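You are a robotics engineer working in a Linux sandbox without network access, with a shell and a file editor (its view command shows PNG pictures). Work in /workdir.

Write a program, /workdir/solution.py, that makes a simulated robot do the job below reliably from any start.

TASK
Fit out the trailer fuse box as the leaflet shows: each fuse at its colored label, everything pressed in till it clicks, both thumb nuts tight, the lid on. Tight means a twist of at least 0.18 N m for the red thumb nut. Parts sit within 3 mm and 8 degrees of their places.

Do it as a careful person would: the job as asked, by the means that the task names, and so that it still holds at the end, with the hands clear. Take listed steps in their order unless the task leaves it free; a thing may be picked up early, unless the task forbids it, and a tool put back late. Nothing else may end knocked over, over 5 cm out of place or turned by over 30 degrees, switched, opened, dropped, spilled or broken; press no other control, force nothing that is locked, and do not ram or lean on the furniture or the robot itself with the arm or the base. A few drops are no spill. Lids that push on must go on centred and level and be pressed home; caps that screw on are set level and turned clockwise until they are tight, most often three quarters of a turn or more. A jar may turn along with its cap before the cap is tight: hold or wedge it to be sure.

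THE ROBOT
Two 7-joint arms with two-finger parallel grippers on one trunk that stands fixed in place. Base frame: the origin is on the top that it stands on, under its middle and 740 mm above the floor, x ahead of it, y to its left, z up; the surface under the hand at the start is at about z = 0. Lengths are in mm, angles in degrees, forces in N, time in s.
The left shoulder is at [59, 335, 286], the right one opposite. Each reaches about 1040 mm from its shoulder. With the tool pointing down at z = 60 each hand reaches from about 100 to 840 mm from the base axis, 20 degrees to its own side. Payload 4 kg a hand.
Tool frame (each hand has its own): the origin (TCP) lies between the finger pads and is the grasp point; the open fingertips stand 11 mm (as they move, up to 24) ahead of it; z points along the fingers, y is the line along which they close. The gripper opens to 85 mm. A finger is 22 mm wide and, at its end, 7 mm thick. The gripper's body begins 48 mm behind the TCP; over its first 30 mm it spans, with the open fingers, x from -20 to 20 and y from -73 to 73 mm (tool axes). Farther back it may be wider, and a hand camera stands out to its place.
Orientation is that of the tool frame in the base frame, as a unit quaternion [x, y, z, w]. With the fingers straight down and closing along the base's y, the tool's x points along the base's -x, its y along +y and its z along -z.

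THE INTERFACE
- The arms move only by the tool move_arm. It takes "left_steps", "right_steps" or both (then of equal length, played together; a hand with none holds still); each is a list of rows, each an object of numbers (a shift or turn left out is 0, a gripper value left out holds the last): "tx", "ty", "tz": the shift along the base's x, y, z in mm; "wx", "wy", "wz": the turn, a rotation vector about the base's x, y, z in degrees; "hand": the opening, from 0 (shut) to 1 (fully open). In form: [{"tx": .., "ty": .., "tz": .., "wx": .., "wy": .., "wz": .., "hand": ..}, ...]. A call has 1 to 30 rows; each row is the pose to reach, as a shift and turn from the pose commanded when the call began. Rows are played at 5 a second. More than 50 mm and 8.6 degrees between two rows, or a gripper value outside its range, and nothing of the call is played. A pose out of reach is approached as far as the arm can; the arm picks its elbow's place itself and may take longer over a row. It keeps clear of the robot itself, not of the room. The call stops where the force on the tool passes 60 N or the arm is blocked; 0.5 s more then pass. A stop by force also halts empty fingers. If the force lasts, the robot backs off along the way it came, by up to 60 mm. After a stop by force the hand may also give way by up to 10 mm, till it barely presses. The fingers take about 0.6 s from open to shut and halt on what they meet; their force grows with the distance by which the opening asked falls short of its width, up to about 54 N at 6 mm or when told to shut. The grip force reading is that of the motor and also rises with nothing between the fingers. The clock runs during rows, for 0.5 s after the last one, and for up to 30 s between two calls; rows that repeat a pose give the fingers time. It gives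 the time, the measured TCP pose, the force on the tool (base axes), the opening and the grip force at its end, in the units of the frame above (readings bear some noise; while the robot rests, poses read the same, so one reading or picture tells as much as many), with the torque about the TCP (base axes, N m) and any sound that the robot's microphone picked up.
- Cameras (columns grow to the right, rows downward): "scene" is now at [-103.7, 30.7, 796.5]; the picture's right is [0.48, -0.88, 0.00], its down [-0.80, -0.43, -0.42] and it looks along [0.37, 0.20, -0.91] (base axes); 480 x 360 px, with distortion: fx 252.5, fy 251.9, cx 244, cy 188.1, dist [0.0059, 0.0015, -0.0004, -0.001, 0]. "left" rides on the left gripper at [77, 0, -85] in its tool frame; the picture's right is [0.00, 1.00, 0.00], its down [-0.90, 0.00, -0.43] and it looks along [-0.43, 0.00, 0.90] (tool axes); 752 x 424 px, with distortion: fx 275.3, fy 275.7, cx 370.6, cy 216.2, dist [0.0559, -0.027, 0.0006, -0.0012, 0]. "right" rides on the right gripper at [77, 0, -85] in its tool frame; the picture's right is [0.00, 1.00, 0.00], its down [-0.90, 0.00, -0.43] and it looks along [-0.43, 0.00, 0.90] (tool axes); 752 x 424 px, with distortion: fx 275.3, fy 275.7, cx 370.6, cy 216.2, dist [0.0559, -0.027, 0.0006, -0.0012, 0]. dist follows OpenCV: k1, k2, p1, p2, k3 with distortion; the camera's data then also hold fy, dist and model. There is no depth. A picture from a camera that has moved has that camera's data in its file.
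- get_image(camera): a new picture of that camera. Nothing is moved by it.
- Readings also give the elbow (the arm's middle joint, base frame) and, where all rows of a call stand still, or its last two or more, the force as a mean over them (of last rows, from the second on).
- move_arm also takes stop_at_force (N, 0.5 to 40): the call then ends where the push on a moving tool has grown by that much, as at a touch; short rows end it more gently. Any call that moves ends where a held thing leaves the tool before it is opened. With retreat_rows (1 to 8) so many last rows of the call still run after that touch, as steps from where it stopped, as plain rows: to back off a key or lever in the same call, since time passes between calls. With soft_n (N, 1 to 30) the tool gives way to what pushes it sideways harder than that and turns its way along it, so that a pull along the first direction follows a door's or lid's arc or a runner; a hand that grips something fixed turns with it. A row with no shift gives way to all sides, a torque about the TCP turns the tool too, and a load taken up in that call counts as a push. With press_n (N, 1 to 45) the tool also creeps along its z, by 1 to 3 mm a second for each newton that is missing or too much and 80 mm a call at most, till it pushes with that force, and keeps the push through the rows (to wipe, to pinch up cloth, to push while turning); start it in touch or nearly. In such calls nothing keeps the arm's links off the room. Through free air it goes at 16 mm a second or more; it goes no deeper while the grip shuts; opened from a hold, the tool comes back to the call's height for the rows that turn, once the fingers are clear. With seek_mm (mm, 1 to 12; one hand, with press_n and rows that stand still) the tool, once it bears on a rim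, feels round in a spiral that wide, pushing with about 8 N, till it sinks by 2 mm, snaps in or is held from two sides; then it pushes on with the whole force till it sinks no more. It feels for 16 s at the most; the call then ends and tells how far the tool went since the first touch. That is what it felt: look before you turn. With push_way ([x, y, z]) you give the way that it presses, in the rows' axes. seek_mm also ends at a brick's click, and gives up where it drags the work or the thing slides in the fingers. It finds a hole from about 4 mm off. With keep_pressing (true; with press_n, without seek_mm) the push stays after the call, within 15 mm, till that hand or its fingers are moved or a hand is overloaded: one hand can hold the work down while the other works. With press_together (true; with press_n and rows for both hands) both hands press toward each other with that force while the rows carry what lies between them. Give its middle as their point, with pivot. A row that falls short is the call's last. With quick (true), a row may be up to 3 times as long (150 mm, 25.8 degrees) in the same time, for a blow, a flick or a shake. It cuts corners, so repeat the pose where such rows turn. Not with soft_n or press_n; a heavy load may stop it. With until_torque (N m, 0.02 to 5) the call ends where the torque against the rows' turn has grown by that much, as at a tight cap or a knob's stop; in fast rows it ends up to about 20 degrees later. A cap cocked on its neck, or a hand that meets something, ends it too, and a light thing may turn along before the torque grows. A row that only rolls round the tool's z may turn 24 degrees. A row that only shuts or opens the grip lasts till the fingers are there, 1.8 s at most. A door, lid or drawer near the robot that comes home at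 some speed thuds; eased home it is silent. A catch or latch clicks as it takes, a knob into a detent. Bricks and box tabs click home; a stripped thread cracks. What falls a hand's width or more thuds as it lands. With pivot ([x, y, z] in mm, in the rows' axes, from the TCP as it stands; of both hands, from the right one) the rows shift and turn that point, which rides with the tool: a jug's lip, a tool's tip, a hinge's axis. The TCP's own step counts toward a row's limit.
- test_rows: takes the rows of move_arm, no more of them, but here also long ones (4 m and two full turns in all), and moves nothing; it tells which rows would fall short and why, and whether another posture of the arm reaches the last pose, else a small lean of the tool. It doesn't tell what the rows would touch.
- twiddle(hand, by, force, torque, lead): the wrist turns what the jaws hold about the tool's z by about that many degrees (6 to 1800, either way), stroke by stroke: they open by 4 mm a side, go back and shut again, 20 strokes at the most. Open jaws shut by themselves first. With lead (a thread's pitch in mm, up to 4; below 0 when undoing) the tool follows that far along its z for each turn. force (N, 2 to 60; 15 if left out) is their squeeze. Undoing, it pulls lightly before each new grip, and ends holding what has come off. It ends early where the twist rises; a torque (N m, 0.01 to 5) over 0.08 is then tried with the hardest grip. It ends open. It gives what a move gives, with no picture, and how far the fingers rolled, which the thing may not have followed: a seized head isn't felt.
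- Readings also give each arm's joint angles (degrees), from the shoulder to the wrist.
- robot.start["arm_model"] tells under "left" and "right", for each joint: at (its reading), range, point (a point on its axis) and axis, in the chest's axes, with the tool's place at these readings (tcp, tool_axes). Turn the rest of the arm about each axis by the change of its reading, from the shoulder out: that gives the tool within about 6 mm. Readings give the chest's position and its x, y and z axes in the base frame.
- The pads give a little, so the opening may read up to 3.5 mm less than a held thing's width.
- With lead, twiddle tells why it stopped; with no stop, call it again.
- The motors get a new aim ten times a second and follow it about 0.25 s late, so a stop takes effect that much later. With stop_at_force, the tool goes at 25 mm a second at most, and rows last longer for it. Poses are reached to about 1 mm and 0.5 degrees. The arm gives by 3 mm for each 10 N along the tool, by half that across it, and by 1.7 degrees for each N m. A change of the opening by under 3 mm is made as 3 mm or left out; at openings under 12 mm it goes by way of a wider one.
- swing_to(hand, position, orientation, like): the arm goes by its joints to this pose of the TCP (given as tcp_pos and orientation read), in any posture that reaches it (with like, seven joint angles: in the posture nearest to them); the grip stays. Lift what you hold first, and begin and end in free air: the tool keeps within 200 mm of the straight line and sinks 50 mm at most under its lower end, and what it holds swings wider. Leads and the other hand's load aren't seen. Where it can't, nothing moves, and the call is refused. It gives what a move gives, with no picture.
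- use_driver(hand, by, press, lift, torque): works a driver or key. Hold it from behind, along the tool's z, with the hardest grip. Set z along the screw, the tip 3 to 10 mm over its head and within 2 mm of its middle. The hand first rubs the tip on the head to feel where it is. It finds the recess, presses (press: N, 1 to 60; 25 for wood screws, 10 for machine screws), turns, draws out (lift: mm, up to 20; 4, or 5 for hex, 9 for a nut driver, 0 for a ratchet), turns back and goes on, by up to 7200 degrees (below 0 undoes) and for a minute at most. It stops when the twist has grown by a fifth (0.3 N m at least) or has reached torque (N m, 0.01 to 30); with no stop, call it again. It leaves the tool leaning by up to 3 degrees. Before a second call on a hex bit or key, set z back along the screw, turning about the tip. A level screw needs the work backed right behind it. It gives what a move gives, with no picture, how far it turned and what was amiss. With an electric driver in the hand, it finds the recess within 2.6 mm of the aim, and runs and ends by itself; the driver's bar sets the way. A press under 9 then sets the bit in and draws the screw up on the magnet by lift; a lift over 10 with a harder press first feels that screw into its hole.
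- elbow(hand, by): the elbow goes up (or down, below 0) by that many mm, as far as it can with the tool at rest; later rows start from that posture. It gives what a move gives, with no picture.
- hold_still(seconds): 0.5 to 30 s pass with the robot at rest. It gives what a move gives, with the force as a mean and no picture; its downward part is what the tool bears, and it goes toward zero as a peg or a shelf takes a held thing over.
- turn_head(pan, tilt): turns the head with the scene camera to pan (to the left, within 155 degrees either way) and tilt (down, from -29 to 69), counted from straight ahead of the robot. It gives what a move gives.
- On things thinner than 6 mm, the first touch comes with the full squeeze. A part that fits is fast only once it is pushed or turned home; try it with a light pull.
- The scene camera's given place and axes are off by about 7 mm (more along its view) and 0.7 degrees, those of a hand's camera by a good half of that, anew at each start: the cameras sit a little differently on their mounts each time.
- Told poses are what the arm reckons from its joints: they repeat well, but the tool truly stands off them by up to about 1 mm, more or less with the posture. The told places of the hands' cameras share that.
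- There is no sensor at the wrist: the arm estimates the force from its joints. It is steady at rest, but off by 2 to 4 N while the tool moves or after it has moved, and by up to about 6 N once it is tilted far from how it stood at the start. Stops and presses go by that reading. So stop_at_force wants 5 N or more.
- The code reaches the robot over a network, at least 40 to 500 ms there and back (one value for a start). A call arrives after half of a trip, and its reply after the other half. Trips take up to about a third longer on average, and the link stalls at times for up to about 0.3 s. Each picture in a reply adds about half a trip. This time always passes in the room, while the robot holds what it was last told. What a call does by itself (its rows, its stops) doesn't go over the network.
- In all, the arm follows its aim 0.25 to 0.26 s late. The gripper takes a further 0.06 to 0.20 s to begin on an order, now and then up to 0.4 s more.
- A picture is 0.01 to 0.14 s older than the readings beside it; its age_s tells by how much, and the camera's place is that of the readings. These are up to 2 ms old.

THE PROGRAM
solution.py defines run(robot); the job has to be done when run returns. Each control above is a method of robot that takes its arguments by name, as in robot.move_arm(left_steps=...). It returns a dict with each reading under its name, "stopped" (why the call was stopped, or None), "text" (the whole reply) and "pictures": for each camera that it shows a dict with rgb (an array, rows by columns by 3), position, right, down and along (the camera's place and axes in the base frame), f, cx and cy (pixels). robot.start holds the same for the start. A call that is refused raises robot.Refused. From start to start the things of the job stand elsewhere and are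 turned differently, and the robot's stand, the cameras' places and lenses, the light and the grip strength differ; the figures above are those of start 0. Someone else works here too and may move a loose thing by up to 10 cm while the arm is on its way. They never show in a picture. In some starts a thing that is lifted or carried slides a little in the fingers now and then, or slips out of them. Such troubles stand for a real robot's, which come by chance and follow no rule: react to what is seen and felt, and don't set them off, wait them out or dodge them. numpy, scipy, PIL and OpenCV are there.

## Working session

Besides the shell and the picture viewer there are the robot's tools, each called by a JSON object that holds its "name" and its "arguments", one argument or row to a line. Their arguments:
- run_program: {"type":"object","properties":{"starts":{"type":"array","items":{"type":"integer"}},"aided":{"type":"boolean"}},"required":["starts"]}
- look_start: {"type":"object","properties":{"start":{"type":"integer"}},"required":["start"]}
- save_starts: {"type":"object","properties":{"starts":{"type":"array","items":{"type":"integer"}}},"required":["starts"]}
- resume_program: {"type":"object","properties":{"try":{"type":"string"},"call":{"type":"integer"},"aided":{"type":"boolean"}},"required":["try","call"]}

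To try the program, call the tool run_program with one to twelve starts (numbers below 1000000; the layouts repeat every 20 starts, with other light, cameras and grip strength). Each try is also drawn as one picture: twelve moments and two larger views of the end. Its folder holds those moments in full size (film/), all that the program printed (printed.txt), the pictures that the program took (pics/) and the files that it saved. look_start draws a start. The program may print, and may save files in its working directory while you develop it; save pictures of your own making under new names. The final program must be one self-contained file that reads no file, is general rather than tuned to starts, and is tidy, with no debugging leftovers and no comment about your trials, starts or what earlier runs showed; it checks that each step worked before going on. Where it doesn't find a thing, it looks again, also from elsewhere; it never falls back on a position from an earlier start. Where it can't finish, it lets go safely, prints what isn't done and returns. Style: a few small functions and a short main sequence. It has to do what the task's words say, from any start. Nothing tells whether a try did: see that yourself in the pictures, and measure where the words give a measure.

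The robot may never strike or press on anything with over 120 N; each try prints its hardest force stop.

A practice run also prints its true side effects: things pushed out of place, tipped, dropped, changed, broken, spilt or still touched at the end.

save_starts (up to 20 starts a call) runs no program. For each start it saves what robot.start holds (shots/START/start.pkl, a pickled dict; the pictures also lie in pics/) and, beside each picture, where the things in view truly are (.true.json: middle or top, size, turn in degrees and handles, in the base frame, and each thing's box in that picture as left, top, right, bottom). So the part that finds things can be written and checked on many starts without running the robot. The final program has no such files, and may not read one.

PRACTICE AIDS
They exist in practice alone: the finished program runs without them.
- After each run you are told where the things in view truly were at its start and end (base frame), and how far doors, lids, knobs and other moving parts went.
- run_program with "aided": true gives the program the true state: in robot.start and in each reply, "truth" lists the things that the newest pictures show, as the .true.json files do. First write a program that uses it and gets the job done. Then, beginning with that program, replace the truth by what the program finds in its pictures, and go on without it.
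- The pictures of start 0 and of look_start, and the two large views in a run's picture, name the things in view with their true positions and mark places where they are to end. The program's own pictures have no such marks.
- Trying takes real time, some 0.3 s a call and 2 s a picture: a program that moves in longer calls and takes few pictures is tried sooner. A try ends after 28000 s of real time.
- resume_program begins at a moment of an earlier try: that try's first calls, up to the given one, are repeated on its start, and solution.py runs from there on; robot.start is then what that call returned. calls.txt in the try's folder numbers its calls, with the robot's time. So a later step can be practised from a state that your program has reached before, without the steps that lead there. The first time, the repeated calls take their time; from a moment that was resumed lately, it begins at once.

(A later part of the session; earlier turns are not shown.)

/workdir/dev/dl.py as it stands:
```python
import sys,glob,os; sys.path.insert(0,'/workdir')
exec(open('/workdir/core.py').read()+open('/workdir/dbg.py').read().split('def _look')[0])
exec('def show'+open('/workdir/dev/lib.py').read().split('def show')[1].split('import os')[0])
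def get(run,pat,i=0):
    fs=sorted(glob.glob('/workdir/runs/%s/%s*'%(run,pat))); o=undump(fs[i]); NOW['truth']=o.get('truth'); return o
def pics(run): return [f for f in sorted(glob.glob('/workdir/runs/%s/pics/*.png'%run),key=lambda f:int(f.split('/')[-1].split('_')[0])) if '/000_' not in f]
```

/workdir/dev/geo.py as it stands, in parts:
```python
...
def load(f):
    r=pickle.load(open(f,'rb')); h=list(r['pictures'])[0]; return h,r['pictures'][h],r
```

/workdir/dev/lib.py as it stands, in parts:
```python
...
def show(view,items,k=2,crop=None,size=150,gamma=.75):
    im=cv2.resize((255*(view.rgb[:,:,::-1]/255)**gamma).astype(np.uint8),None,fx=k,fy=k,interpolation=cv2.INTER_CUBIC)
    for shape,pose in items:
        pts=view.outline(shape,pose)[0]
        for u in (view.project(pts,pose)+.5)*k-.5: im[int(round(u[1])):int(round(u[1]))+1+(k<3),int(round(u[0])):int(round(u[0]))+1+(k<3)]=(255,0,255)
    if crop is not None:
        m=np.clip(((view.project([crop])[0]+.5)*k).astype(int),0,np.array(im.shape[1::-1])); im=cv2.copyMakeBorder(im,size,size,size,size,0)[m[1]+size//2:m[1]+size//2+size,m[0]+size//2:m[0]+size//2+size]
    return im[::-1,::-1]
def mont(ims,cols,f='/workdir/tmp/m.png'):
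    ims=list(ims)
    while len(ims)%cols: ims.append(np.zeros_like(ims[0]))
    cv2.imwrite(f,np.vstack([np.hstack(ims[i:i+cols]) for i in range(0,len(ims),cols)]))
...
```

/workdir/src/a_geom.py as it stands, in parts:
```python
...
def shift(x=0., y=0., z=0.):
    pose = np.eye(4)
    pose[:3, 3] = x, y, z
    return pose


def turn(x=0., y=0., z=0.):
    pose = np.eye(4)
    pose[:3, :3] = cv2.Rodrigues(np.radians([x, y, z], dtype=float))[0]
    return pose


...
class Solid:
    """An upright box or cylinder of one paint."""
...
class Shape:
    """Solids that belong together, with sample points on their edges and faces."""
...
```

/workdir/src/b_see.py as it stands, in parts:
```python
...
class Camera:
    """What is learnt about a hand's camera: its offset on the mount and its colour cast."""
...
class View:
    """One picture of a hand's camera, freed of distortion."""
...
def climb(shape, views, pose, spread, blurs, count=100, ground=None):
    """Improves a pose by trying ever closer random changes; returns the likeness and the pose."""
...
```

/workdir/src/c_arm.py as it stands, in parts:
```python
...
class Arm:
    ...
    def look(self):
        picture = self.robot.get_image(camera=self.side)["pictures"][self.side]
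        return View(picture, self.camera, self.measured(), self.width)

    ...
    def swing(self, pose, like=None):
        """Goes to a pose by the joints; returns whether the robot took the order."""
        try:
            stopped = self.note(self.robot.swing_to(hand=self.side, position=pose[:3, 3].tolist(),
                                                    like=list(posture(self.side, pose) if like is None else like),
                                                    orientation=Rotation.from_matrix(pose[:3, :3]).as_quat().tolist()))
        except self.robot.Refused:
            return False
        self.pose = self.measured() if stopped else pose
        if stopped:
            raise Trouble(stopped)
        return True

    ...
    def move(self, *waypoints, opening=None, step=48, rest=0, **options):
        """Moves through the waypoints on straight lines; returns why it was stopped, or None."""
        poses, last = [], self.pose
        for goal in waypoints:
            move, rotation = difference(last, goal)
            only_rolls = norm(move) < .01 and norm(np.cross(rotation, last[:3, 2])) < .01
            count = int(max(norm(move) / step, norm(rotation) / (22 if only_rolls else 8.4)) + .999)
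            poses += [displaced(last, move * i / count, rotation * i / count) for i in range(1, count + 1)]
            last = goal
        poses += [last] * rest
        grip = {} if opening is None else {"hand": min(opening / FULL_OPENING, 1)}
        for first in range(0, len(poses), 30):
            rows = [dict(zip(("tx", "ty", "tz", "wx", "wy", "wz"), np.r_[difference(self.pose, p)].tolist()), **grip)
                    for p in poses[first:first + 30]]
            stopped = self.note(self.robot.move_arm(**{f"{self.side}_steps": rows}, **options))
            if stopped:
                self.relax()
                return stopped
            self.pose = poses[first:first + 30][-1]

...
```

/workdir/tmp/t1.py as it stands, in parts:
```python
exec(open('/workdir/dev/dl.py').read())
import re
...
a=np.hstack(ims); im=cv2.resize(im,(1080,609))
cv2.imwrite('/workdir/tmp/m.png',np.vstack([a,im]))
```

{"name": "run_program", "arguments": {
  "starts": [103,104,111,112,113,114,115,116,118,119]
}}

```text
start 103: the program ran to its end; ended at 2107 s after 1077 calls; force stops 0; side effects: none; picture: runs/043_start103/film.png
truly, at the start (base frame, mm): main fuse middle [307.0, -10.0, 29.0], turned 0.0 degrees; green blade fuse middle [360.0, -116.0, 27.0], turned -90.0 degrees; yellow blade fuse middle [405.0, -70.0, 27.0], turned -90.0 degrees; circuit breaker middle [405.0, -162.0, 32.0], turned -90.0 degrees; orange blade fuse middle [389.0, 77.0, 7.0], turned 43.0 degrees; blue blade fuse middle [462.0, -45.0, 20.0], turned 90.0 degrees; red blade fuse middle [360.0, -24.0, 27.0], turned -90.0 degrees; orange blade fuse middle [487.0, 141.0, 5.0], turned 67.0 degrees; yellow blade fuse middle [360.0, -70.0, 27.0], turned -90.0 degrees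; green blade fuse middle [640.0, -43.0, 5.0], turned 15.0 degrees; circuit breaker middle [360.0, -162.0, 32.0], turned -90.0 degrees; plug-in relay middle [254.0, -66.0, 14.0], turned 66.0 degrees; turn signal flasher middle [214.0, 47.0, 14.0], turned 115.0 degrees; plug-in relay middle [397.0, -243.0, 14.0], turned -29.0 degrees; plug-in relay middle [303.0, 89.0, 18.0], turned -93.0 degrees; red thumb nut middle [307.0, -100.0, 32.0], turned -90.0 degrees
truly, at the end (base frame, mm): main fuse middle [349.0, 119.0, 36.0], turned 90.0 degrees; circuit breaker middle [303.0, 190.0, 45.0], turned -90.0 degrees; green blade fuse middle [303.0, 230.0, 40.0], turned 90.0 degrees; circuit breaker middle [344.0, 270.0, 45.0], turned -90.0 degrees; plug-in relay middle [396.0, 348.0, 43.0], turned -90.0 degrees; turn signal flasher middle [396.0, 296.0, 45.0], turned -90.0 degrees; plug-in relay middle [396.0, 192.0, 43.0], turned -90.0 degrees; plug-in relay middle [396.0, 244.0, 43.0], turned -90.0 degrees; red thumb nut middle [381.0, 120.0, 41.0], turned -119.0 degrees; red thumb nut middle [319.0, 120.0, 41.0], turned -116.0 degrees; fuse box lid middle [350.0, 270.0, 53.0], turned 90.0 degrees
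The fuse box is fitted out.

start 104: the program ran to its end; ended at 1915 s after 964 calls; force stops 0; side effects: none; picture: runs/043_start104/film.png
truly, at the start (base frame, mm): main fuse middle [206.0, -21.0, 29.0], turned -2.0 degrees; green blade fuse middle [254.0, -129.0, 27.0], turned -92.0 degrees; yellow blade fuse middle [301.0, -85.0, 27.0], turned -92.0 degrees; circuit breaker middle [298.0, -177.0, 32.0], turned -92.0 degrees; orange blade fuse middle [260.0, 9.0, 27.0], turned -92.0 degrees; blue blade fuse middle [303.0, -39.0, 27.0], turned -92.0 degrees; red blade fuse middle [258.0, -37.0, 27.0], turned -92.0 degrees; orange blade fuse middle [250.0, 87.0, 9.0], turned -58.0 degrees; yellow blade fuse middle [256.0, -83.0, 27.0], turned -92.0 degrees; green blade fuse middle [299.0, -131.0, 27.0], turned -92.0 degrees; circuit breaker middle [253.0, -175.0, 32.0], turned -92.0 degrees; plug-in relay middle [437.0, -171.0, 14.0], turned 174.0 degrees; turn signal flasher middle [338.0, 69.0, 14.0], turned 180.0 degrees; plug-in relay middle [118.0, 51.0, 14.0], turned 119.0 degrees; plug-in relay middle [126.0, 101.0, 14.0], turned 75.0 degrees; red thumb nut middle [202.0, -111.0, 32.0], turned -92.0 degrees
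truly, at the end (base frame, mm): main fuse middle [251.0, 121.0, 36.0], turned -90.0 degrees; green blade fuse middle [244.0, 350.0, 40.0], turned -90.0 degrees; yellow blade fuse middle [203.0, 270.0, 40.0], turned -90.0 degrees; circuit breaker middle [203.0, 190.0, 45.0], turned -90.0 degrees; orange blade fuse middle [244.0, 230.0, 40.0], turned -90.0 degrees; blue blade fuse middle [244.0, 190.0, 40.0], turned -90.0 degrees; red blade fuse middle [203.0, 350.0, 40.0], turned -90.0 degrees; orange blade fuse middle [203.0, 310.0, 40.0], turned 90.0 degrees; yellow blade fuse middle [244.0, 310.0, 40.0], turned -90.0 degrees; green blade fuse middle [203.0, 230.0, 40.0], turned -90.0 degrees; circuit breaker middle [244.0, 270.0, 45.0], turned -90.0 degrees; plug-in relay middle [296.0, 192.0, 43.0], turned -90.0 degrees; turn signal flasher middle [296.0, 296.0, 45.0], turned -90.0 degrees; plug-in relay middle [296.0, 244.0, 43.0], turned -90.0 degrees; plug-in relay middle [296.0, 348.0, 43.0], turned -90.0 degrees; red thumb nut middle [281.0, 120.0, 41.0], turned -75.0 degrees
The fuse box is fitted out.

start 111: the program ran to its end; ended at 976 s after 358 calls; force stops 0; side effects: none; picture: runs/043_start111/film.png
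truly, at the start (base frame, mm): main fuse middle [307.0, -10.0, 29.0], turned 0.0 degrees; green blade fuse middle [360.0, -116.0, 27.0], turned -90.0 degrees; yellow blade fuse middle [605.0, 2.0, 5.0], turned 42.0 degrees; circuit breaker middle [405.0, -162.0, 32.0], turned -90.0 degrees; orange blade fuse middle [360.0, 22.0, 27.0], turned -90.0 degrees; blue blade fuse middle [405.0, -24.0, 27.0], turned -90.0 degrees; red blade fuse middle [360.0, -24.0, 27.0], turned -90.0 degrees; orange blade fuse middle [396.0, 91.0, 9.0], turned 89.0 degrees; yellow blade fuse middle [360.0, -70.0, 27.0], turned -90.0 degrees; green blade fuse middle [405.0, -116.0, 27.0], turned -90.0 degrees; circuit breaker middle [360.0, -162.0, 32.0], turned -90.0 degrees; plug-in relay middle [290.0, 145.0, 19.0], turned 90.0 degrees; turn signal flasher middle [339.0, -239.0, 14.0], turned 173.0 degrees; plug-in relay middle [452.0, 213.0, 14.0], turned -156.0 degrees; plug-in relay middle [462.0, -219.0, 14.0], turned -51.0 degrees; red thumb nut middle [307.0, -100.0, 32.0], turned -90.0 degrees
truly, at the end (base frame, mm): main fuse middle [307.0, -10.0, 29.0], turned 0.0 degrees; green blade fuse middle [360.0, -116.0, 27.0], turned -90.0 degrees; yellow blade fuse middle [605.0, 2.0, 5.0], turned 42.0 degrees; circuit breaker middle [405.0, -162.0, 32.0], turned -90.0 degrees; orange blade fuse middle [360.0, 22.0, 27.0], turned -90.0 degrees; blue blade fuse middle [405.0, -24.0, 27.0], turned -90.0 degrees; red blade fuse middle [360.0, -24.0, 27.0], turned -90.0 degrees; orange blade fuse middle [396.0, 91.0, 9.0], turned 89.0 degrees; yellow blade fuse middle [360.0, -70.0, 27.0], turned -90.0 degrees; green blade fuse middle [405.0, -116.0, 27.0], turned -90.0 degrees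; circuit breaker middle [360.0, -162.0, 32.0], turned -90.0 degrees; plug-in relay middle [290.0, 145.0, 19.0], turned 90.0 degrees; turn signal flasher middle [396.0, 296.0, 45.0], turned -89.0 degrees; plug-in relay middle [396.0, 348.0, 44.0], turned -90.0 degrees; plug-in relay middle [396.0, 244.0, 43.0], turned -90.0 degrees; red thumb nut middle [307.0, -100.0, 32.0], turned -90.0 degrees
relay at (47, -78): no hand gets a view of the place
relay at (47, -78): no hand gets a view of the place
relay at (47, -78): no hand gets a view of the place
relay at (47, -78): no hand gets a view of the place
relay at (47, -78): no hand gets a view of the place
relay at (47, -78): no hand gets a view of the place
relay at (47, -78): no hand gets a view of the place
relay at (47, -78): no hand gets a view of the place
Not done: relay at (47, -78); green at (-6, 80); yellow at (-6, 40); breaker at (-6, 0); orange at (-6, -40); blue at (-6, -80); red at (-47, 80); orange at (-47, 40); yellow at (-47, 0); green at (-47, -40); breaker at (-47, -80); main fuse; thumb nut at (31, -150); thumb nut at (-31, -150); lid

start 112: the program ran to its end; ended at 2142 s after 955 calls; force stops 0; side effects: none; picture: runs/043_start112/film.png
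truly, at the start (base frame, mm): main fuse middle [278.0, -372.0, 29.0], turned 12.0 degrees; green blade fuse middle [351.0, -465.0, 27.0], turned -78.0 degrees; yellow blade fuse middle [386.0, -411.0, 27.0], turned -78.0 degrees; circuit breaker middle [405.0, -501.0, 32.0], turned -78.0 degrees; orange blade fuse middle [323.0, -330.0, 27.0], turned -78.0 degrees; blue blade fuse middle [377.0, -366.0, 27.0], turned -78.0 degrees; red blade fuse middle [333.0, -375.0, 27.0], turned -78.0 degrees; orange blade fuse middle [460.0, -236.0, 5.0], turned -58.0 degrees; yellow blade fuse middle [342.0, -420.0, 27.0], turned -78.0 degrees; green blade fuse middle [395.0, -456.0, 27.0], turned -78.0 degrees; circuit breaker middle [361.0, -510.0, 32.0], turned -78.0 degrees; plug-in relay middle [334.0, -214.0, 18.0], turned -93.0 degrees; turn signal flasher middle [353.0, -577.0, 14.0], turned -86.0 degrees; plug-in relay middle [256.0, -530.0, 14.0], turned -2.0 degrees; plug-in relay middle [494.0, -110.0, 14.0], turned -102.0 degrees; red thumb nut middle [296.0, -460.0, 32.0], turned -78.0 degrees
truly, at the end (base frame, mm): main fuse middle [349.0, -180.0, 36.0], turned 90.0 degrees; green blade fuse middle [344.0, 50.0, 40.0], turned 90.0 degrees; yellow blade fuse middle [303.0, -30.0, 40.0], turned 90.0 degrees; circuit breaker middle [303.0, -110.0, 45.0], turned 90.0 degrees; orange blade fuse middle [344.0, -70.0, 40.0], turned -90.0 degrees; blue blade fuse middle [344.0, -110.0, 40.0], turned -90.0 degrees; red blade fuse middle [303.0, 50.0, 40.0], turned 90.0 degrees; orange blade fuse middle [303.0, 10.0, 40.0], turned 90.0 degrees; yellow blade fuse middle [344.0, 10.0, 40.0], turned 90.0 degrees; green blade fuse middle [303.0, -70.0, 40.0],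 turned 90.0 degrees; circuit breaker middle [344.0, -30.0, 45.0], turned 90.0 degrees; plug-in relay middle [396.0, -56.0, 43.0], turned -90.0 degrees; turn signal flasher middle [396.0, -4.0, 45.0], turned -89.0 degrees; plug-in relay middle [396.0, -108.0, 43.0], turned -90.0 degrees; plug-in relay middle [396.0, 48.0, 43.0], turned -90.0 degrees; red thumb nut middle [381.0, -180.0, 41.0], turned -11.0 degrees
orange at (-47, 40): it isn't where it should be
The fuse box is fitted out.

start 113: the program ran to its end; ended at 2217 s after 1001 calls; force stops 0; side effects: none; picture: runs/043_start113/film.png
truly, at the start (base frame, mm): main fuse middle [240.0, -444.0, 29.0], turned -9.0 degrees; green blade fuse middle [276.0, -556.0, 27.0], turned -99.0 degrees; yellow blade fuse middle [328.0, -518.0, 27.0], turned -99.0 degrees; circuit breaker middle [314.0, -609.0, 32.0], turned -99.0 degrees; orange blade fuse middle [297.0, -420.0, 27.0], turned -99.0 degrees; blue blade fuse middle [465.0, -471.0, 5.0], turned -95.0 degrees; red blade fuse middle [290.0, -465.0, 27.0], turned -99.0 degrees; orange blade fuse middle [486.0, -202.0, 5.0], turned -95.0 degrees; yellow blade fuse middle [283.0, -511.0, 27.0], turned -99.0 degrees; green blade fuse middle [526.0, -576.0, 5.0], turned 174.0 degrees; circuit breaker middle [269.0, -602.0, 32.0], turned -99.0 degrees; plug-in relay middle [484.0, -258.0, 14.0], turned -166.0 degrees; turn signal flasher middle [537.0, -481.0, 14.0], turned -164.0 degrees; plug-in relay middle [363.0, -336.0, 14.0], turned 114.0 degrees; red thumb nut middle [227.0, -532.0, 32.0], turned -99.0 degrees; red thumb nut middle [217.0, -592.0, 32.0], turned -99.0 degrees
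truly, at the end (base frame, mm): main fuse middle [349.0, -279.0, 36.0], turned 90.0 degrees; green blade fuse middle [344.0, -50.0, 40.0], turned 90.0 degrees; yellow blade fuse middle [303.0, -130.0, 40.0], turned 90.0 degrees; circuit breaker middle [303.0, -210.0, 45.0], turned 90.0 degrees; orange blade fuse middle [344.0, -170.0, 40.0], turned -90.0 degrees; blue blade fuse middle [344.0, -210.0, 40.0], turned -90.0 degrees; red blade fuse middle [303.0, -50.0, 40.0], turned 90.0 degrees; orange blade fuse middle [303.0, -90.0, 40.0], turned 90.0 degrees; yellow blade fuse middle [344.0, -90.0, 40.0], turned 90.0 degrees; green blade fuse middle [303.0, -170.0, 40.0], turned 90.0 degrees; circuit breaker middle [344.0, -130.0, 45.0], turned 90.0 degrees; plug-in relay middle [396.0, -156.0, 43.0], turned -90.0 degrees; turn signal flasher middle [396.0, -104.0, 45.0], turned -89.0 degrees; plug-in relay middle [395.0, -208.0, 43.0], turned -90.0 degrees; plug-in relay middle [396.0, -52.0, 43.0], turned -90.0 degrees; red thumb nut middle [381.0, -280.0, 41.0], turned -68.0 degrees
flasher at (47, 26): it isn't where it should be
The fuse box is fitted out.

start 114: the program ran to its end; ended at 1979 s after 1008 calls; force stops 0; side effects: none; picture: runs/043_start114/film.png
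truly, at the start (base frame, mm): main fuse middle [307.0, -10.0, 29.0], turned 0.0 degrees; green blade fuse middle [360.0, -116.0, 27.0], turned -90.0 degrees; yellow blade fuse middle [405.0, -70.0, 27.0], turned -90.0 degrees; circuit breaker middle [405.0, -162.0, 32.0], turned -90.0 degrees; orange blade fuse middle [305.0, 82.0, 8.0], turned 43.0 degrees; blue blade fuse middle [405.0, -24.0, 27.0], turned -90.0 degrees; red blade fuse middle [360.0, -24.0, 27.0], turned -90.0 degrees; orange blade fuse middle [558.0, -4.0, 5.0], turned -105.0 degrees; yellow blade fuse middle [360.0, -70.0, 27.0], turned -90.0 degrees; green blade fuse middle [405.0, -116.0, 27.0], turned -90.0 degrees; circuit breaker middle [360.0, -162.0, 32.0], turned -90.0 degrees; plug-in relay middle [246.0, -47.0, 14.0], turned -25.0 degrees; turn signal flasher middle [227.0, -156.0, 14.0], turned 11.0 degrees; plug-in relay middle [466.0, 138.0, 14.0], turned -142.0 degrees; plug-in relay middle [316.0, -233.0, 14.0], turned -73.0 degrees; red thumb nut middle [307.0, -100.0, 32.0], turned -90.0 degrees
truly, at the end (base frame, mm): main fuse middle [350.0, 121.0, 36.0], turned -90.0 degrees; yellow blade fuse middle [303.0, 270.0, 40.0], turned -90.0 degrees; circuit breaker middle [303.0, 190.0, 45.0], turned -90.0 degrees; orange blade fuse middle [344.0, 230.0, 40.0], turned 90.0 degrees; blue blade fuse middle [344.0, 190.0, 40.0], turned -90.0 degrees; red blade fuse middle [303.0, 350.0, 40.0], turned -90.0 degrees; orange blade fuse middle [303.0, 310.0, 40.0], turned 90.0 degrees; yellow blade fuse middle [344.0, 311.0, 40.0], turned -90.0 degrees; green blade fuse middle [303.0, 230.0, 40.0], turned -90.0 degrees; circuit breaker middle [344.0, 270.0, 45.0], turned -90.0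 degrees; plug-in relay middle [396.0, 244.0, 43.0], turned -90.0 degrees; turn signal flasher middle [396.0, 296.0, 45.0], turned -90.0 degrees; plug-in relay middle [395.0, 348.0, 43.0], turned -90.0 degrees; plug-in relay middle [396.0, 192.0, 43.0], turned -90.0 degrees; red thumb nut middle [381.0, 120.0, 41.0], turned -124.0 degrees; red thumb nut middle [319.0, 120.0, 41.0], turned -127.0 degrees
The fuse box is fitted out.

start 115: the program ran to its end; ended at 2002 s after 977 calls; force stops 0; side effects: none; picture: runs/043_start115/film.png
truly, at the start (base frame, mm): main fuse middle [260.0, -20.0, 29.0], turned -4.0 degrees; green blade fuse middle [306.0, -129.0, 27.0], turned -94.0 degrees; yellow blade fuse middle [354.0, -86.0, 27.0], turned -94.0 degrees; circuit breaker middle [348.0, -178.0, 32.0], turned -94.0 degrees; orange blade fuse middle [331.0, 144.0, 16.0], turned 61.0 degrees; blue blade fuse middle [415.0, -13.0, 19.0], turned -94.0 degrees; red blade fuse middle [312.0, -37.0, 27.0], turned -94.0 degrees; orange blade fuse middle [414.0, 87.0, 9.0], turned -139.0 degrees; yellow blade fuse middle [309.0, -83.0, 27.0], turned -94.0 degrees; green blade fuse middle [351.0, -132.0, 27.0], turned -94.0 degrees; circuit breaker middle [303.0, -175.0, 32.0], turned -94.0 degrees; plug-in relay middle [502.0, 138.0, 14.0], turned 3.0 degrees; turn signal flasher middle [423.0, 127.0, 18.0], turned 116.0 degrees; plug-in relay middle [464.0, -70.0, 14.0], turned 66.0 degrees; plug-in relay middle [388.0, -253.0, 14.0], turned 73.0 degrees; red thumb nut middle [254.0, -110.0, 32.0], turned -94.0 degrees
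truly, at the end (base frame, mm): main fuse middle [350.0, 119.0, 36.0], turned 90.0 degrees; green blade fuse middle [344.0, 350.0, 40.0], turned -90.0 degrees; yellow blade fuse middle [303.0, 270.0, 40.0], turned 90.0 degrees; circuit breaker middle [303.0, 190.0, 45.0], turned -90.0 degrees; orange blade fuse middle [303.0, 310.0, 40.0], turned 90.0 degrees; blue blade fuse middle [344.0, 190.0, 40.0], turned -90.0 degrees; orange blade fuse middle [344.0, 230.0, 40.0], turned 90.0 degrees; yellow blade fuse middle [344.0, 310.0, 40.0], turned -90.0 degrees; green blade fuse middle [303.0, 230.0, 40.0], turned 90.0 degrees; circuit breaker middle [344.0, 270.0, 45.0], turned 90.0 degrees; plug-in relay middle [396.0, 348.0, 43.0], turned -90.0 degrees; turn signal flasher middle [396.0, 296.0, 45.0], turned -90.0 degrees; plug-in relay middle [396.0, 192.0, 43.0], turned -90.0 degrees; plug-in relay middle [395.0, 244.0, 43.0], turned -90.0 degrees; red thumb nut middle [381.0, 120.0, 41.0], turned -116.0 degrees; red thumb nut middle [319.0, 120.0, 41.0], turned -116.0 degrees
The fuse box is fitted out.

start 116: the program ran to its end; ended at 2053 s after 944 calls; force stops 0; side effects: none; picture: runs/043_start116/film.png
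truly, at the start (base frame, mm): main fuse middle [307.0, -10.0, 29.0], turned 0.0 degrees; green blade fuse middle [360.0, -116.0, 27.0], turned -90.0 degrees; yellow blade fuse middle [597.0, -59.0, 5.0], turned 60.0 degrees; circuit breaker middle [405.0, -162.0, 32.0], turned -90.0 degrees; orange blade fuse middle [360.0, 22.0, 27.0], turned -90.0 degrees; blue blade fuse middle [405.0, -24.0, 27.0], turned -90.0 degrees; red blade fuse middle [360.0, -24.0, 27.0], turned -90.0 degrees; orange blade fuse middle [413.0, 89.0, 9.0], turned -144.0 degrees; yellow blade fuse middle [360.0, -70.0, 27.0], turned -90.0 degrees; green blade fuse middle [405.0, -116.0, 27.0], turned -90.0 degrees; circuit breaker middle [360.0, -162.0, 32.0], turned -90.0 degrees; plug-in relay middle [542.0, -204.0, 14.0], turned -39.0 degrees; turn signal flasher middle [221.0, -178.0, 14.0], turned -163.0 degrees; plug-in relay middle [461.0, -107.0, 30.0], turned 52.0 degrees; plug-in relay middle [466.0, 155.0, 14.0], turned 61.0 degrees; red thumb nut middle [307.0, -100.0, 32.0], turned -90.0 degrees
truly, at the end (base frame, mm): main fuse middle [350.0, 121.0, 36.0], turned 90.0 degrees; green blade fuse middle [344.0, 350.0, 40.0], turned -90.0 degrees; circuit breaker middle [303.0, 190.0, 45.0], turned -90.0 degrees; blue blade fuse middle [344.0, 190.0, 40.0], turned -90.0 degrees; red blade fuse middle [303.0, 350.0, 40.0], turned 90.0 degrees; orange blade fuse middle [303.0, 310.0, 40.0], turned 90.0 degrees; yellow blade fuse middle [344.0, 310.0, 40.0], turned 90.0 degrees; circuit breaker middle [344.0, 270.0, 45.0], turned -90.0 degrees; plug-in relay middle [395.0, 244.0, 43.0], turned -90.0 degrees; turn signal flasher middle [396.0, 296.0, 45.0], turned -91.0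 degrees; plug-in relay middle [396.0, 192.0, 43.0], turned -90.0 degrees; plug-in relay middle [396.0, 348.0, 43.0], turned -90.0 degrees; red thumb nut middle [381.0, 120.0, 41.0], turned -110.0 degrees; red thumb nut middle [319.0, 120.0, 41.0], turned -115.0 degrees; fuse box lid middle [350.0, 270.0, 53.0], turned 90.0 degrees
lid: the fingers didn't get hold of it
The fuse box is fitted out.

start 118: the program ran to its end; ended at 5268 s after 2076 calls; force stops 0; side effects: none; picture: runs/043_start118/film.png
truly, at the start (base frame, mm): main fuse middle [207.0, -10.0, 29.0], turned 0.0 degrees; green blade fuse middle [260.0, -116.0, 27.0], turned -90.0 degrees; yellow blade fuse middle [305.0, -70.0, 27.0], turned -90.0 degrees; circuit breaker middle [305.0, -162.0, 32.0], turned -90.0 degrees; orange blade fuse middle [252.0, 85.0, 9.0], turned -133.0 degrees; blue blade fuse middle [305.0, -24.0, 27.0], turned -90.0 degrees; red blade fuse middle [260.0, -24.0, 27.0], turned -90.0 degrees; orange blade fuse middle [380.0, 117.0, 5.0], turned -101.0 degrees; yellow blade fuse middle [260.0, -70.0, 27.0], turned -90.0 degrees; green blade fuse middle [305.0, -116.0, 27.0], turned -90.0 degrees; circuit breaker middle [260.0, -162.0, 32.0], turned -90.0 degrees; plug-in relay middle [128.0, 175.0, 14.0], turned -8.0 degrees; turn signal flasher middle [429.0, -117.0, 14.0], turned 10.0 degrees; plug-in relay middle [357.0, 242.0, 14.0], turned -128.0 degrees; plug-in relay middle [152.0, -123.0, 14.0], turned -113.0 degrees; red thumb nut middle [207.0, -100.0, 32.0], turned -90.0 degrees
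truly, at the end (base frame, mm): main fuse middle [250.0, 121.0, 36.0], turned -90.0 degrees; green blade fuse middle [244.0, 350.0, 40.0], turned -90.0 degrees; yellow blade fuse middle [203.0, 270.0, 40.0], turned -90.0 degrees; circuit breaker middle [203.0, 190.0, 45.0], turned -90.0 degrees; orange blade fuse middle [244.0, 230.0, 40.0], turned 90.0 degrees; blue blade fuse middle [244.0, 190.0, 40.0], turned -90.0 degrees; red blade fuse middle [203.0, 350.0, 40.0], turned -90.0 degrees; orange blade fuse middle [203.0, 310.0, 40.0], turned 90.0 degrees; yellow blade fuse middle [244.0, 310.0, 40.0], turned -90.0 degrees; green blade fuse middle [203.0, 230.0, 40.0], turned -90.0 degrees; circuit breaker middle [244.0, 270.0, 45.0], turned -90.0 degrees; plug-in relay middle [296.0, 348.0, 43.0], turned -90.0 degrees; turn signal flasher middle [296.0, 296.0, 45.0], turned -90.0 degrees; plug-in relay middle [296.0, 192.0, 43.0], turned -90.0 degrees; plug-in relay middle [296.0, 244.0, 43.0], turned -90.0 degrees; red thumb nut middle [489.0, -60.0, 10.0], turned -165.0 degrees
thumb nut at (31, -150): stopped (right hand): the held thing left the tool; the commanded pose is now the measured one
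thumb nut at (-31, -150): it didn't get tight
thumb nut at (-31, -150): it didn't get tight
thumb nut at (-31, -150): it didn't get tight
thumb nut at (-31, -150): it didn't get tight
thumb nut at (-31, -150): it didn't get tight
thumb nut at (-31, -150): it didn't get tight
thumb nut at (-31, -150): it didn't get tight
thumb nut at (-31, -150): it didn't get tight
Not done: thumb nut at (-31, -150); lid

start 119: the program ran to its end; ended at 2802 s after 1299 calls; force stops 0; side effects: none; picture: runs/043_start119/film.png
truly, at the start (base frame, mm): main fuse middle [139.0, -12.0, 29.0], turned -45.0 degrees; green blade fuse middle [102.0, -124.0, 27.0], turned -135.0 degrees; yellow blade fuse middle [166.0, -124.0, 27.0], turned -135.0 degrees; circuit breaker middle [101.0, -189.0, 32.0], turned -135.0 degrees; orange blade fuse middle [255.0, -10.0, 7.0], turned 69.0 degrees; blue blade fuse middle [199.0, -91.0, 27.0], turned -135.0 degrees; red blade fuse middle [167.0, -59.0, 27.0], turned -135.0 degrees; orange blade fuse middle [397.0, 3.0, 5.0], turned -33.0 degrees; yellow blade fuse middle [134.0, -92.0, 27.0], turned -135.0 degrees; green blade fuse middle [246.0, -231.0, 5.0], turned 121.0 degrees; circuit breaker middle [69.0, -157.0, 32.0], turned -135.0 degrees; plug-in relay middle [-8.0, -175.0, 14.0], turned 32.0 degrees; turn signal flasher middle [37.0, -217.0, 14.0], turned -102.0 degrees; plug-in relay middle [193.0, 145.0, 14.0], turned -43.0 degrees; plug-in relay middle [95.0, 53.0, 14.0], turned 58.0 degrees; red thumb nut middle [76.0, -76.0, 32.0], turned -135.0 degrees
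truly, at the end (base frame, mm): main fuse middle [262.0, 48.0, 36.0], turned -135.0 degrees; green blade fuse middle [420.0, 216.0, 40.0], turned 45.0 degrees; yellow blade fuse middle [335.0, 189.0, 40.0], turned 45.0 degrees; circuit breaker middle [278.0, 132.0, 45.0], turned -135.0 degrees; orange blade fuse middle [363.0, 217.0, 40.0], turned -135.0 degrees; blue blade fuse middle [307.0, 103.0, 40.0], turned -135.0 degrees; red blade fuse middle [391.0, 245.0, 40.0], turned -135.0 degrees; orange blade fuse middle [335.0, 132.0, 40.0], turned 45.0 degrees; yellow blade fuse middle [392.0, 188.0, 40.0], turned 45.0 degrees; green blade fuse middle [306.0, 160.0, 40.0], turned 45.0 degrees; circuit breaker middle [363.0, 160.0, 45.0], turned -135.0 degrees; plug-in relay middle [382.0, 105.0, 43.0], turned -135.0 degrees; turn signal flasher middle [418.0, 142.0, 45.0], turned -135.0 degrees; plug-in relay middle [456.0, 178.0, 43.0], turned -135.0 degrees; plug-in relay middle [345.0, 68.0, 43.0], turned -135.0 degrees; red thumb nut middle [284.0, 28.0, 41.0], turned -147.0 degrees
orange at (-6, -40): the fingers didn't get hold of it
The fuse box is fitted out.
```

```bash
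cd /workdir; ls runs/043_start118 runs/043_start118/film runs/043_start111/film | tr '\n' ' '; ls runs/043_start118/pics | grep png | tail -8 | tr '\n' ' '; awk '{print $4}' runs/043_start118/calls.txt | tail -1250 | tr '\n' ' ' | sed 's/move_arm/m/g; s/swing_to/s/g; s/get_image/I/g; s/twiddle s m m /T/g; s/ //g' | fold -w 250 | head -8; ls runs/043_start111/pics | grep png | tail -5
```

```text
runs/043_start111/film: 00_0s.png 01_34s.png 02_75s.png 03_107s.png 04_144s.png 05_212s.png 06_299s.png 07_380s.png 08_477s.png 09_587s.png 10_812s.png 11_976s.png  runs/043_start118: calls.txt film film.png pics printed.txt solution.py  runs/043_start118/film: 00_0s.png 01_91s.png 02_255s.png 03_499s.png 04_967s.png 05_1326s.png 06_1815s.png 07_2478s.png 08_3385s.png 09_3963s.png 10_4630s.png 11_5268s.png 880_right.png 911_right.png 939_right.png 943_right.png 958_right.png 961_right.png 964_right.png 969_left.png mmmmmsmmmmmmmmmmmmmmmmmmsmmsmImmmmmsmmmmmmmmmmmmmmmmmmsmmImsmImmmmmsssmmmsmIsmIsmIsmsmImmmmmsmmmmmmmmmmmmmmmmsTTTTTTTTTTTTTTTsmIsmImsmIsmsmImmmmmmmmmmmmmmmmmmmmmmsTTTTTTTTTTTTTTTTTTTTTTTTTssmmsmmmmmmmmmmmmmmmmsTTTTTTTTTTTTTTTTTTTTTTTTTssmmmsmmsmmmsms
mIsmImsmImsmImmmmmsmmmmmmmmmmmmmmmmsTTTTTTTTTTTTTTTTTTTTTTTTTssmmmmmmmmmmmmmmmmmsTTTTTTTTTTTTTTTTTTTTTTTTTssmmsmmsmmmIsmImsmImsmImmmmmsmmmmmmmmmmmmmmmmmsTTTTTTTTTTTTTTTTTTTTTTTTTssmmmmmmmmmmmmmmmmmmsTTTTTTTTTTTTTTTTTTTTTTTTTssmmsmmsmmmIsmImsmImsmImmm
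mmsmmmmmmmmmmmmmmmmsTTTTTTTTTTTTTTTTTTTTTTTTTssmmsmmmmmmmmmmmmmmmmsTTTTTTTTTTTTTTTTTTTTTTTTTssmmsmmsmmmsm361_right.png
364_right.png
367_right.png
371_right.png
375_right.png
```

View /workdir/runs/043_start118/film.png

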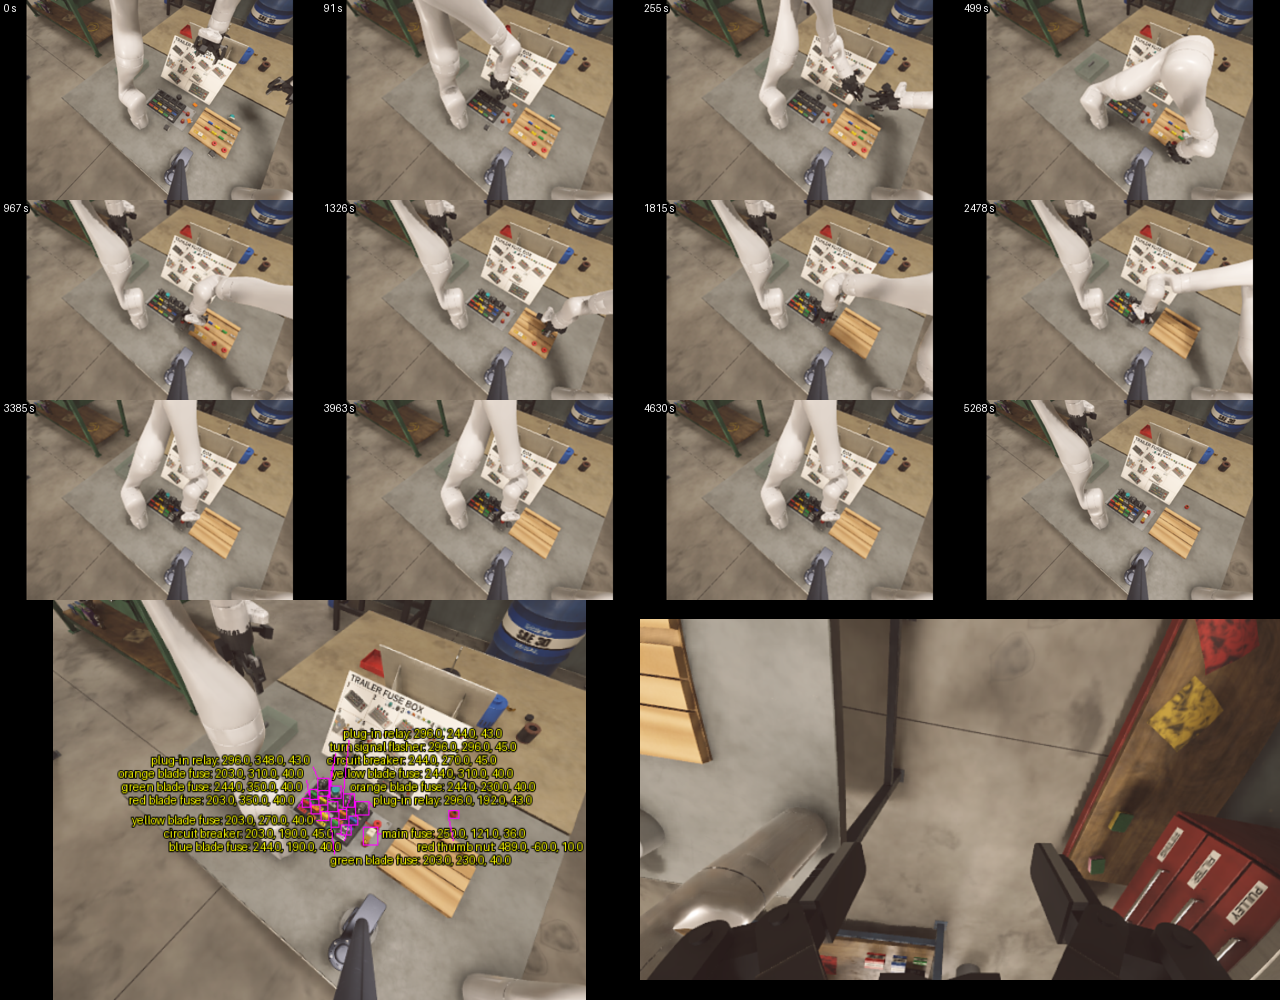

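```bash
cd /workdir; python3 - <<'E'
import glob,cv2,numpy as np,json
fs=sorted([f for f in glob.glob('runs/043_start118/pics/*.png')],key=lambda f:int(f.split('/')[-1].split('_')[0]))
print([f.split('/')[-1][:-4] for f in fs[-30:]])
ims=[]
for f in fs[-26:]:
    im=cv2.imread(f); b,g,r=[im[...,i].astype(float) for i in range(3)]
    m=((r-g)/(r+g+b+30)>.17)&(abs(g-b)<.12*r+5)
    d=cv2.distanceTransform(cv2.morphologyEx(m.astype(np.uint8),cv2.MORPH_CLOSE,np.ones((13,13))),cv2.DIST_L2,3)
    y,x=np.unravel_index(d.argmax(),d.shape); c=cv2.copyMakeBorder(im,50,50,50,50,0)[y+5:y+95,x+5:x+95][::-1,::-1]
    c=cv2.resize((255*(c/255)**.7).astype(np.uint8),(150,150),interpolation=cv2.INTER_CUBIC); cv2.putText(c,f.split('/')[-1][:-4],(2,12),0,.4,(0,255,255)); ims.append(c)
while len(ims)%7: ims.append(ims[0]*0)
cv2.imwrite('tmp/m.png',np.vstack([np.hstack(ims[i:i+7]) for i in range(0,len(ims),7)]))
E
```

```text
['737_right', '744_left', '754_left', '755_right', '794_right', '836_right', '880_right', '911_right', '939_right', '943_right', '958_right', '961_right', '964_right', '969_left', '1058_left', '1061_left', '1065_left', '1070_right', '1340_left', '1343_left', '1347_left', '1351_left', '1611_left', '1614_left', '1618_left', '1623_left', '1884_left', '1887_left', '1891_left', '1895_left']
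```

View /workdir/tmp/m.png

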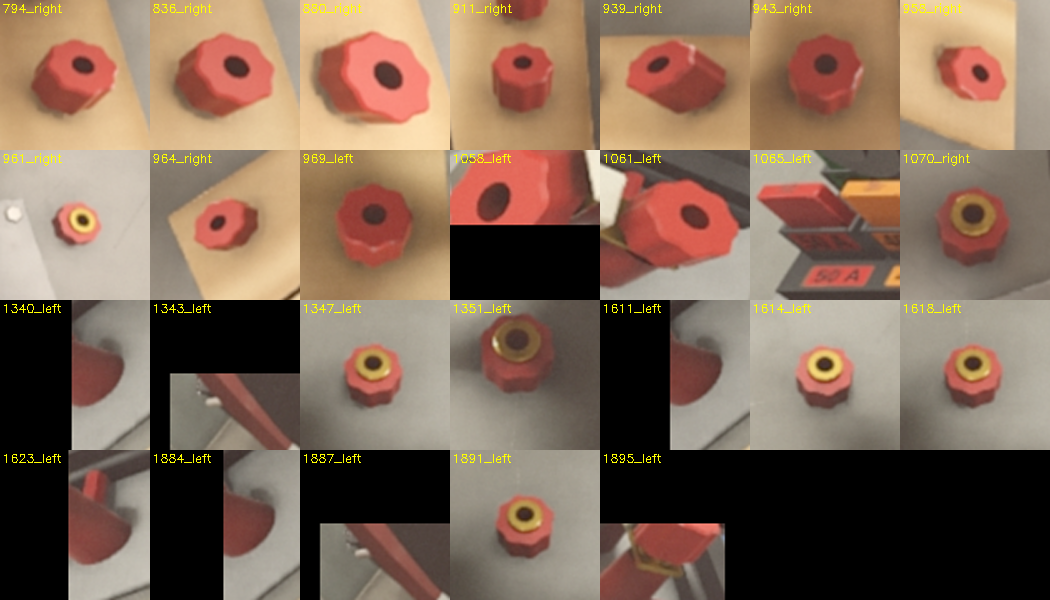

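```bash
cd /workdir; cat > tmp/t2.py <<'E'
exec(open('/workdir/dev/dl.py').read())
import json
def view(f):
    d=json.load(open(f.replace('.png','.json'))); d=d.get('camera',d) if isinstance(d.get('camera'),dict) else d
    d['rgb']=cv2.imread(f)[...,::-1].copy()
    if 'f' not in d: d['f']=d['fx']
    return View(d,Camera(),shift(z=2000),85)
vs=[view('/workdir/runs/043_start118/pics/%s_left.png'%n) for n in (1347,1614,1618,1891)]
for v in vs: v.free[:]=1
def nut(h,d): return Shape(2,Solid("red",0,0,h,19,25.5),Solid("yellow",0,0,0,h,d),Solid("dark",0,0,19,19.1,8),Solid("dark",0,0,-.1,0,8))
ims=[]
for v in vs:
    im=v.rgb.astype(float); r,g,b=np.moveaxis(im,-1,0); m=cv2.GaussianBlur(((g-b)/(r+g+b+30)>.17).astype(np.float32),(0,0),5); y,x=np.unravel_index(m.argmax(),m.shape)
    ray=v.pose[:3,:3]@inv(v.lens)@[x,y,1]; p=v.pose[:3,3]+ray*(19-v.pose[2,3])/ray[2]
    res=[]
    for h,d in product((2,3,4,5),(14,15,16,17)):
        s,pose=climb(nut(h,d),[v],shift(*p)@turn(y=180),(1,1,1,0,0,0),(2,1,1,1)); res.append((s,h,d,pose))
    res.sort(key=lambda r:-r[0]); print([(round(s,2),h,d) for s,h,d,_ in res[:4]],res[0][3][:3,3])
    ims.append(show(v,[(nut(*res[0][1:3]),res[0][3])],5,p,250))
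mont(ims,4)
E
python3 tmp/t2.py
```

```text
[(np.float64(0.32), 5, 17), (np.float64(0.31), 4, 17), (np.float64(0.31), 5, 16), (np.float64(0.31), 3, 17)] [486.4 -59.7  20.5]
[(np.float64(0.34), 5, 16), (np.float64(0.34), 4, 16), (np.float64(0.34), 5, 17), (np.float64(0.34), 4, 17)] [492.6 -57.4  21.2]
[(np.float64(0.34), 5, 17), (np.float64(0.33), 4, 17), (np.float64(0.32), 5, 16), (np.float64(0.32), 3, 17)] [487.  -59.   20.3]
[(np.float64(0.32), 5, 17), (np.float64(0.32), 4, 17), (np.float64(0.32), 3, 17), (np.float64(0.32), 5, 16)] [487.2 -59.1  20. ]
```

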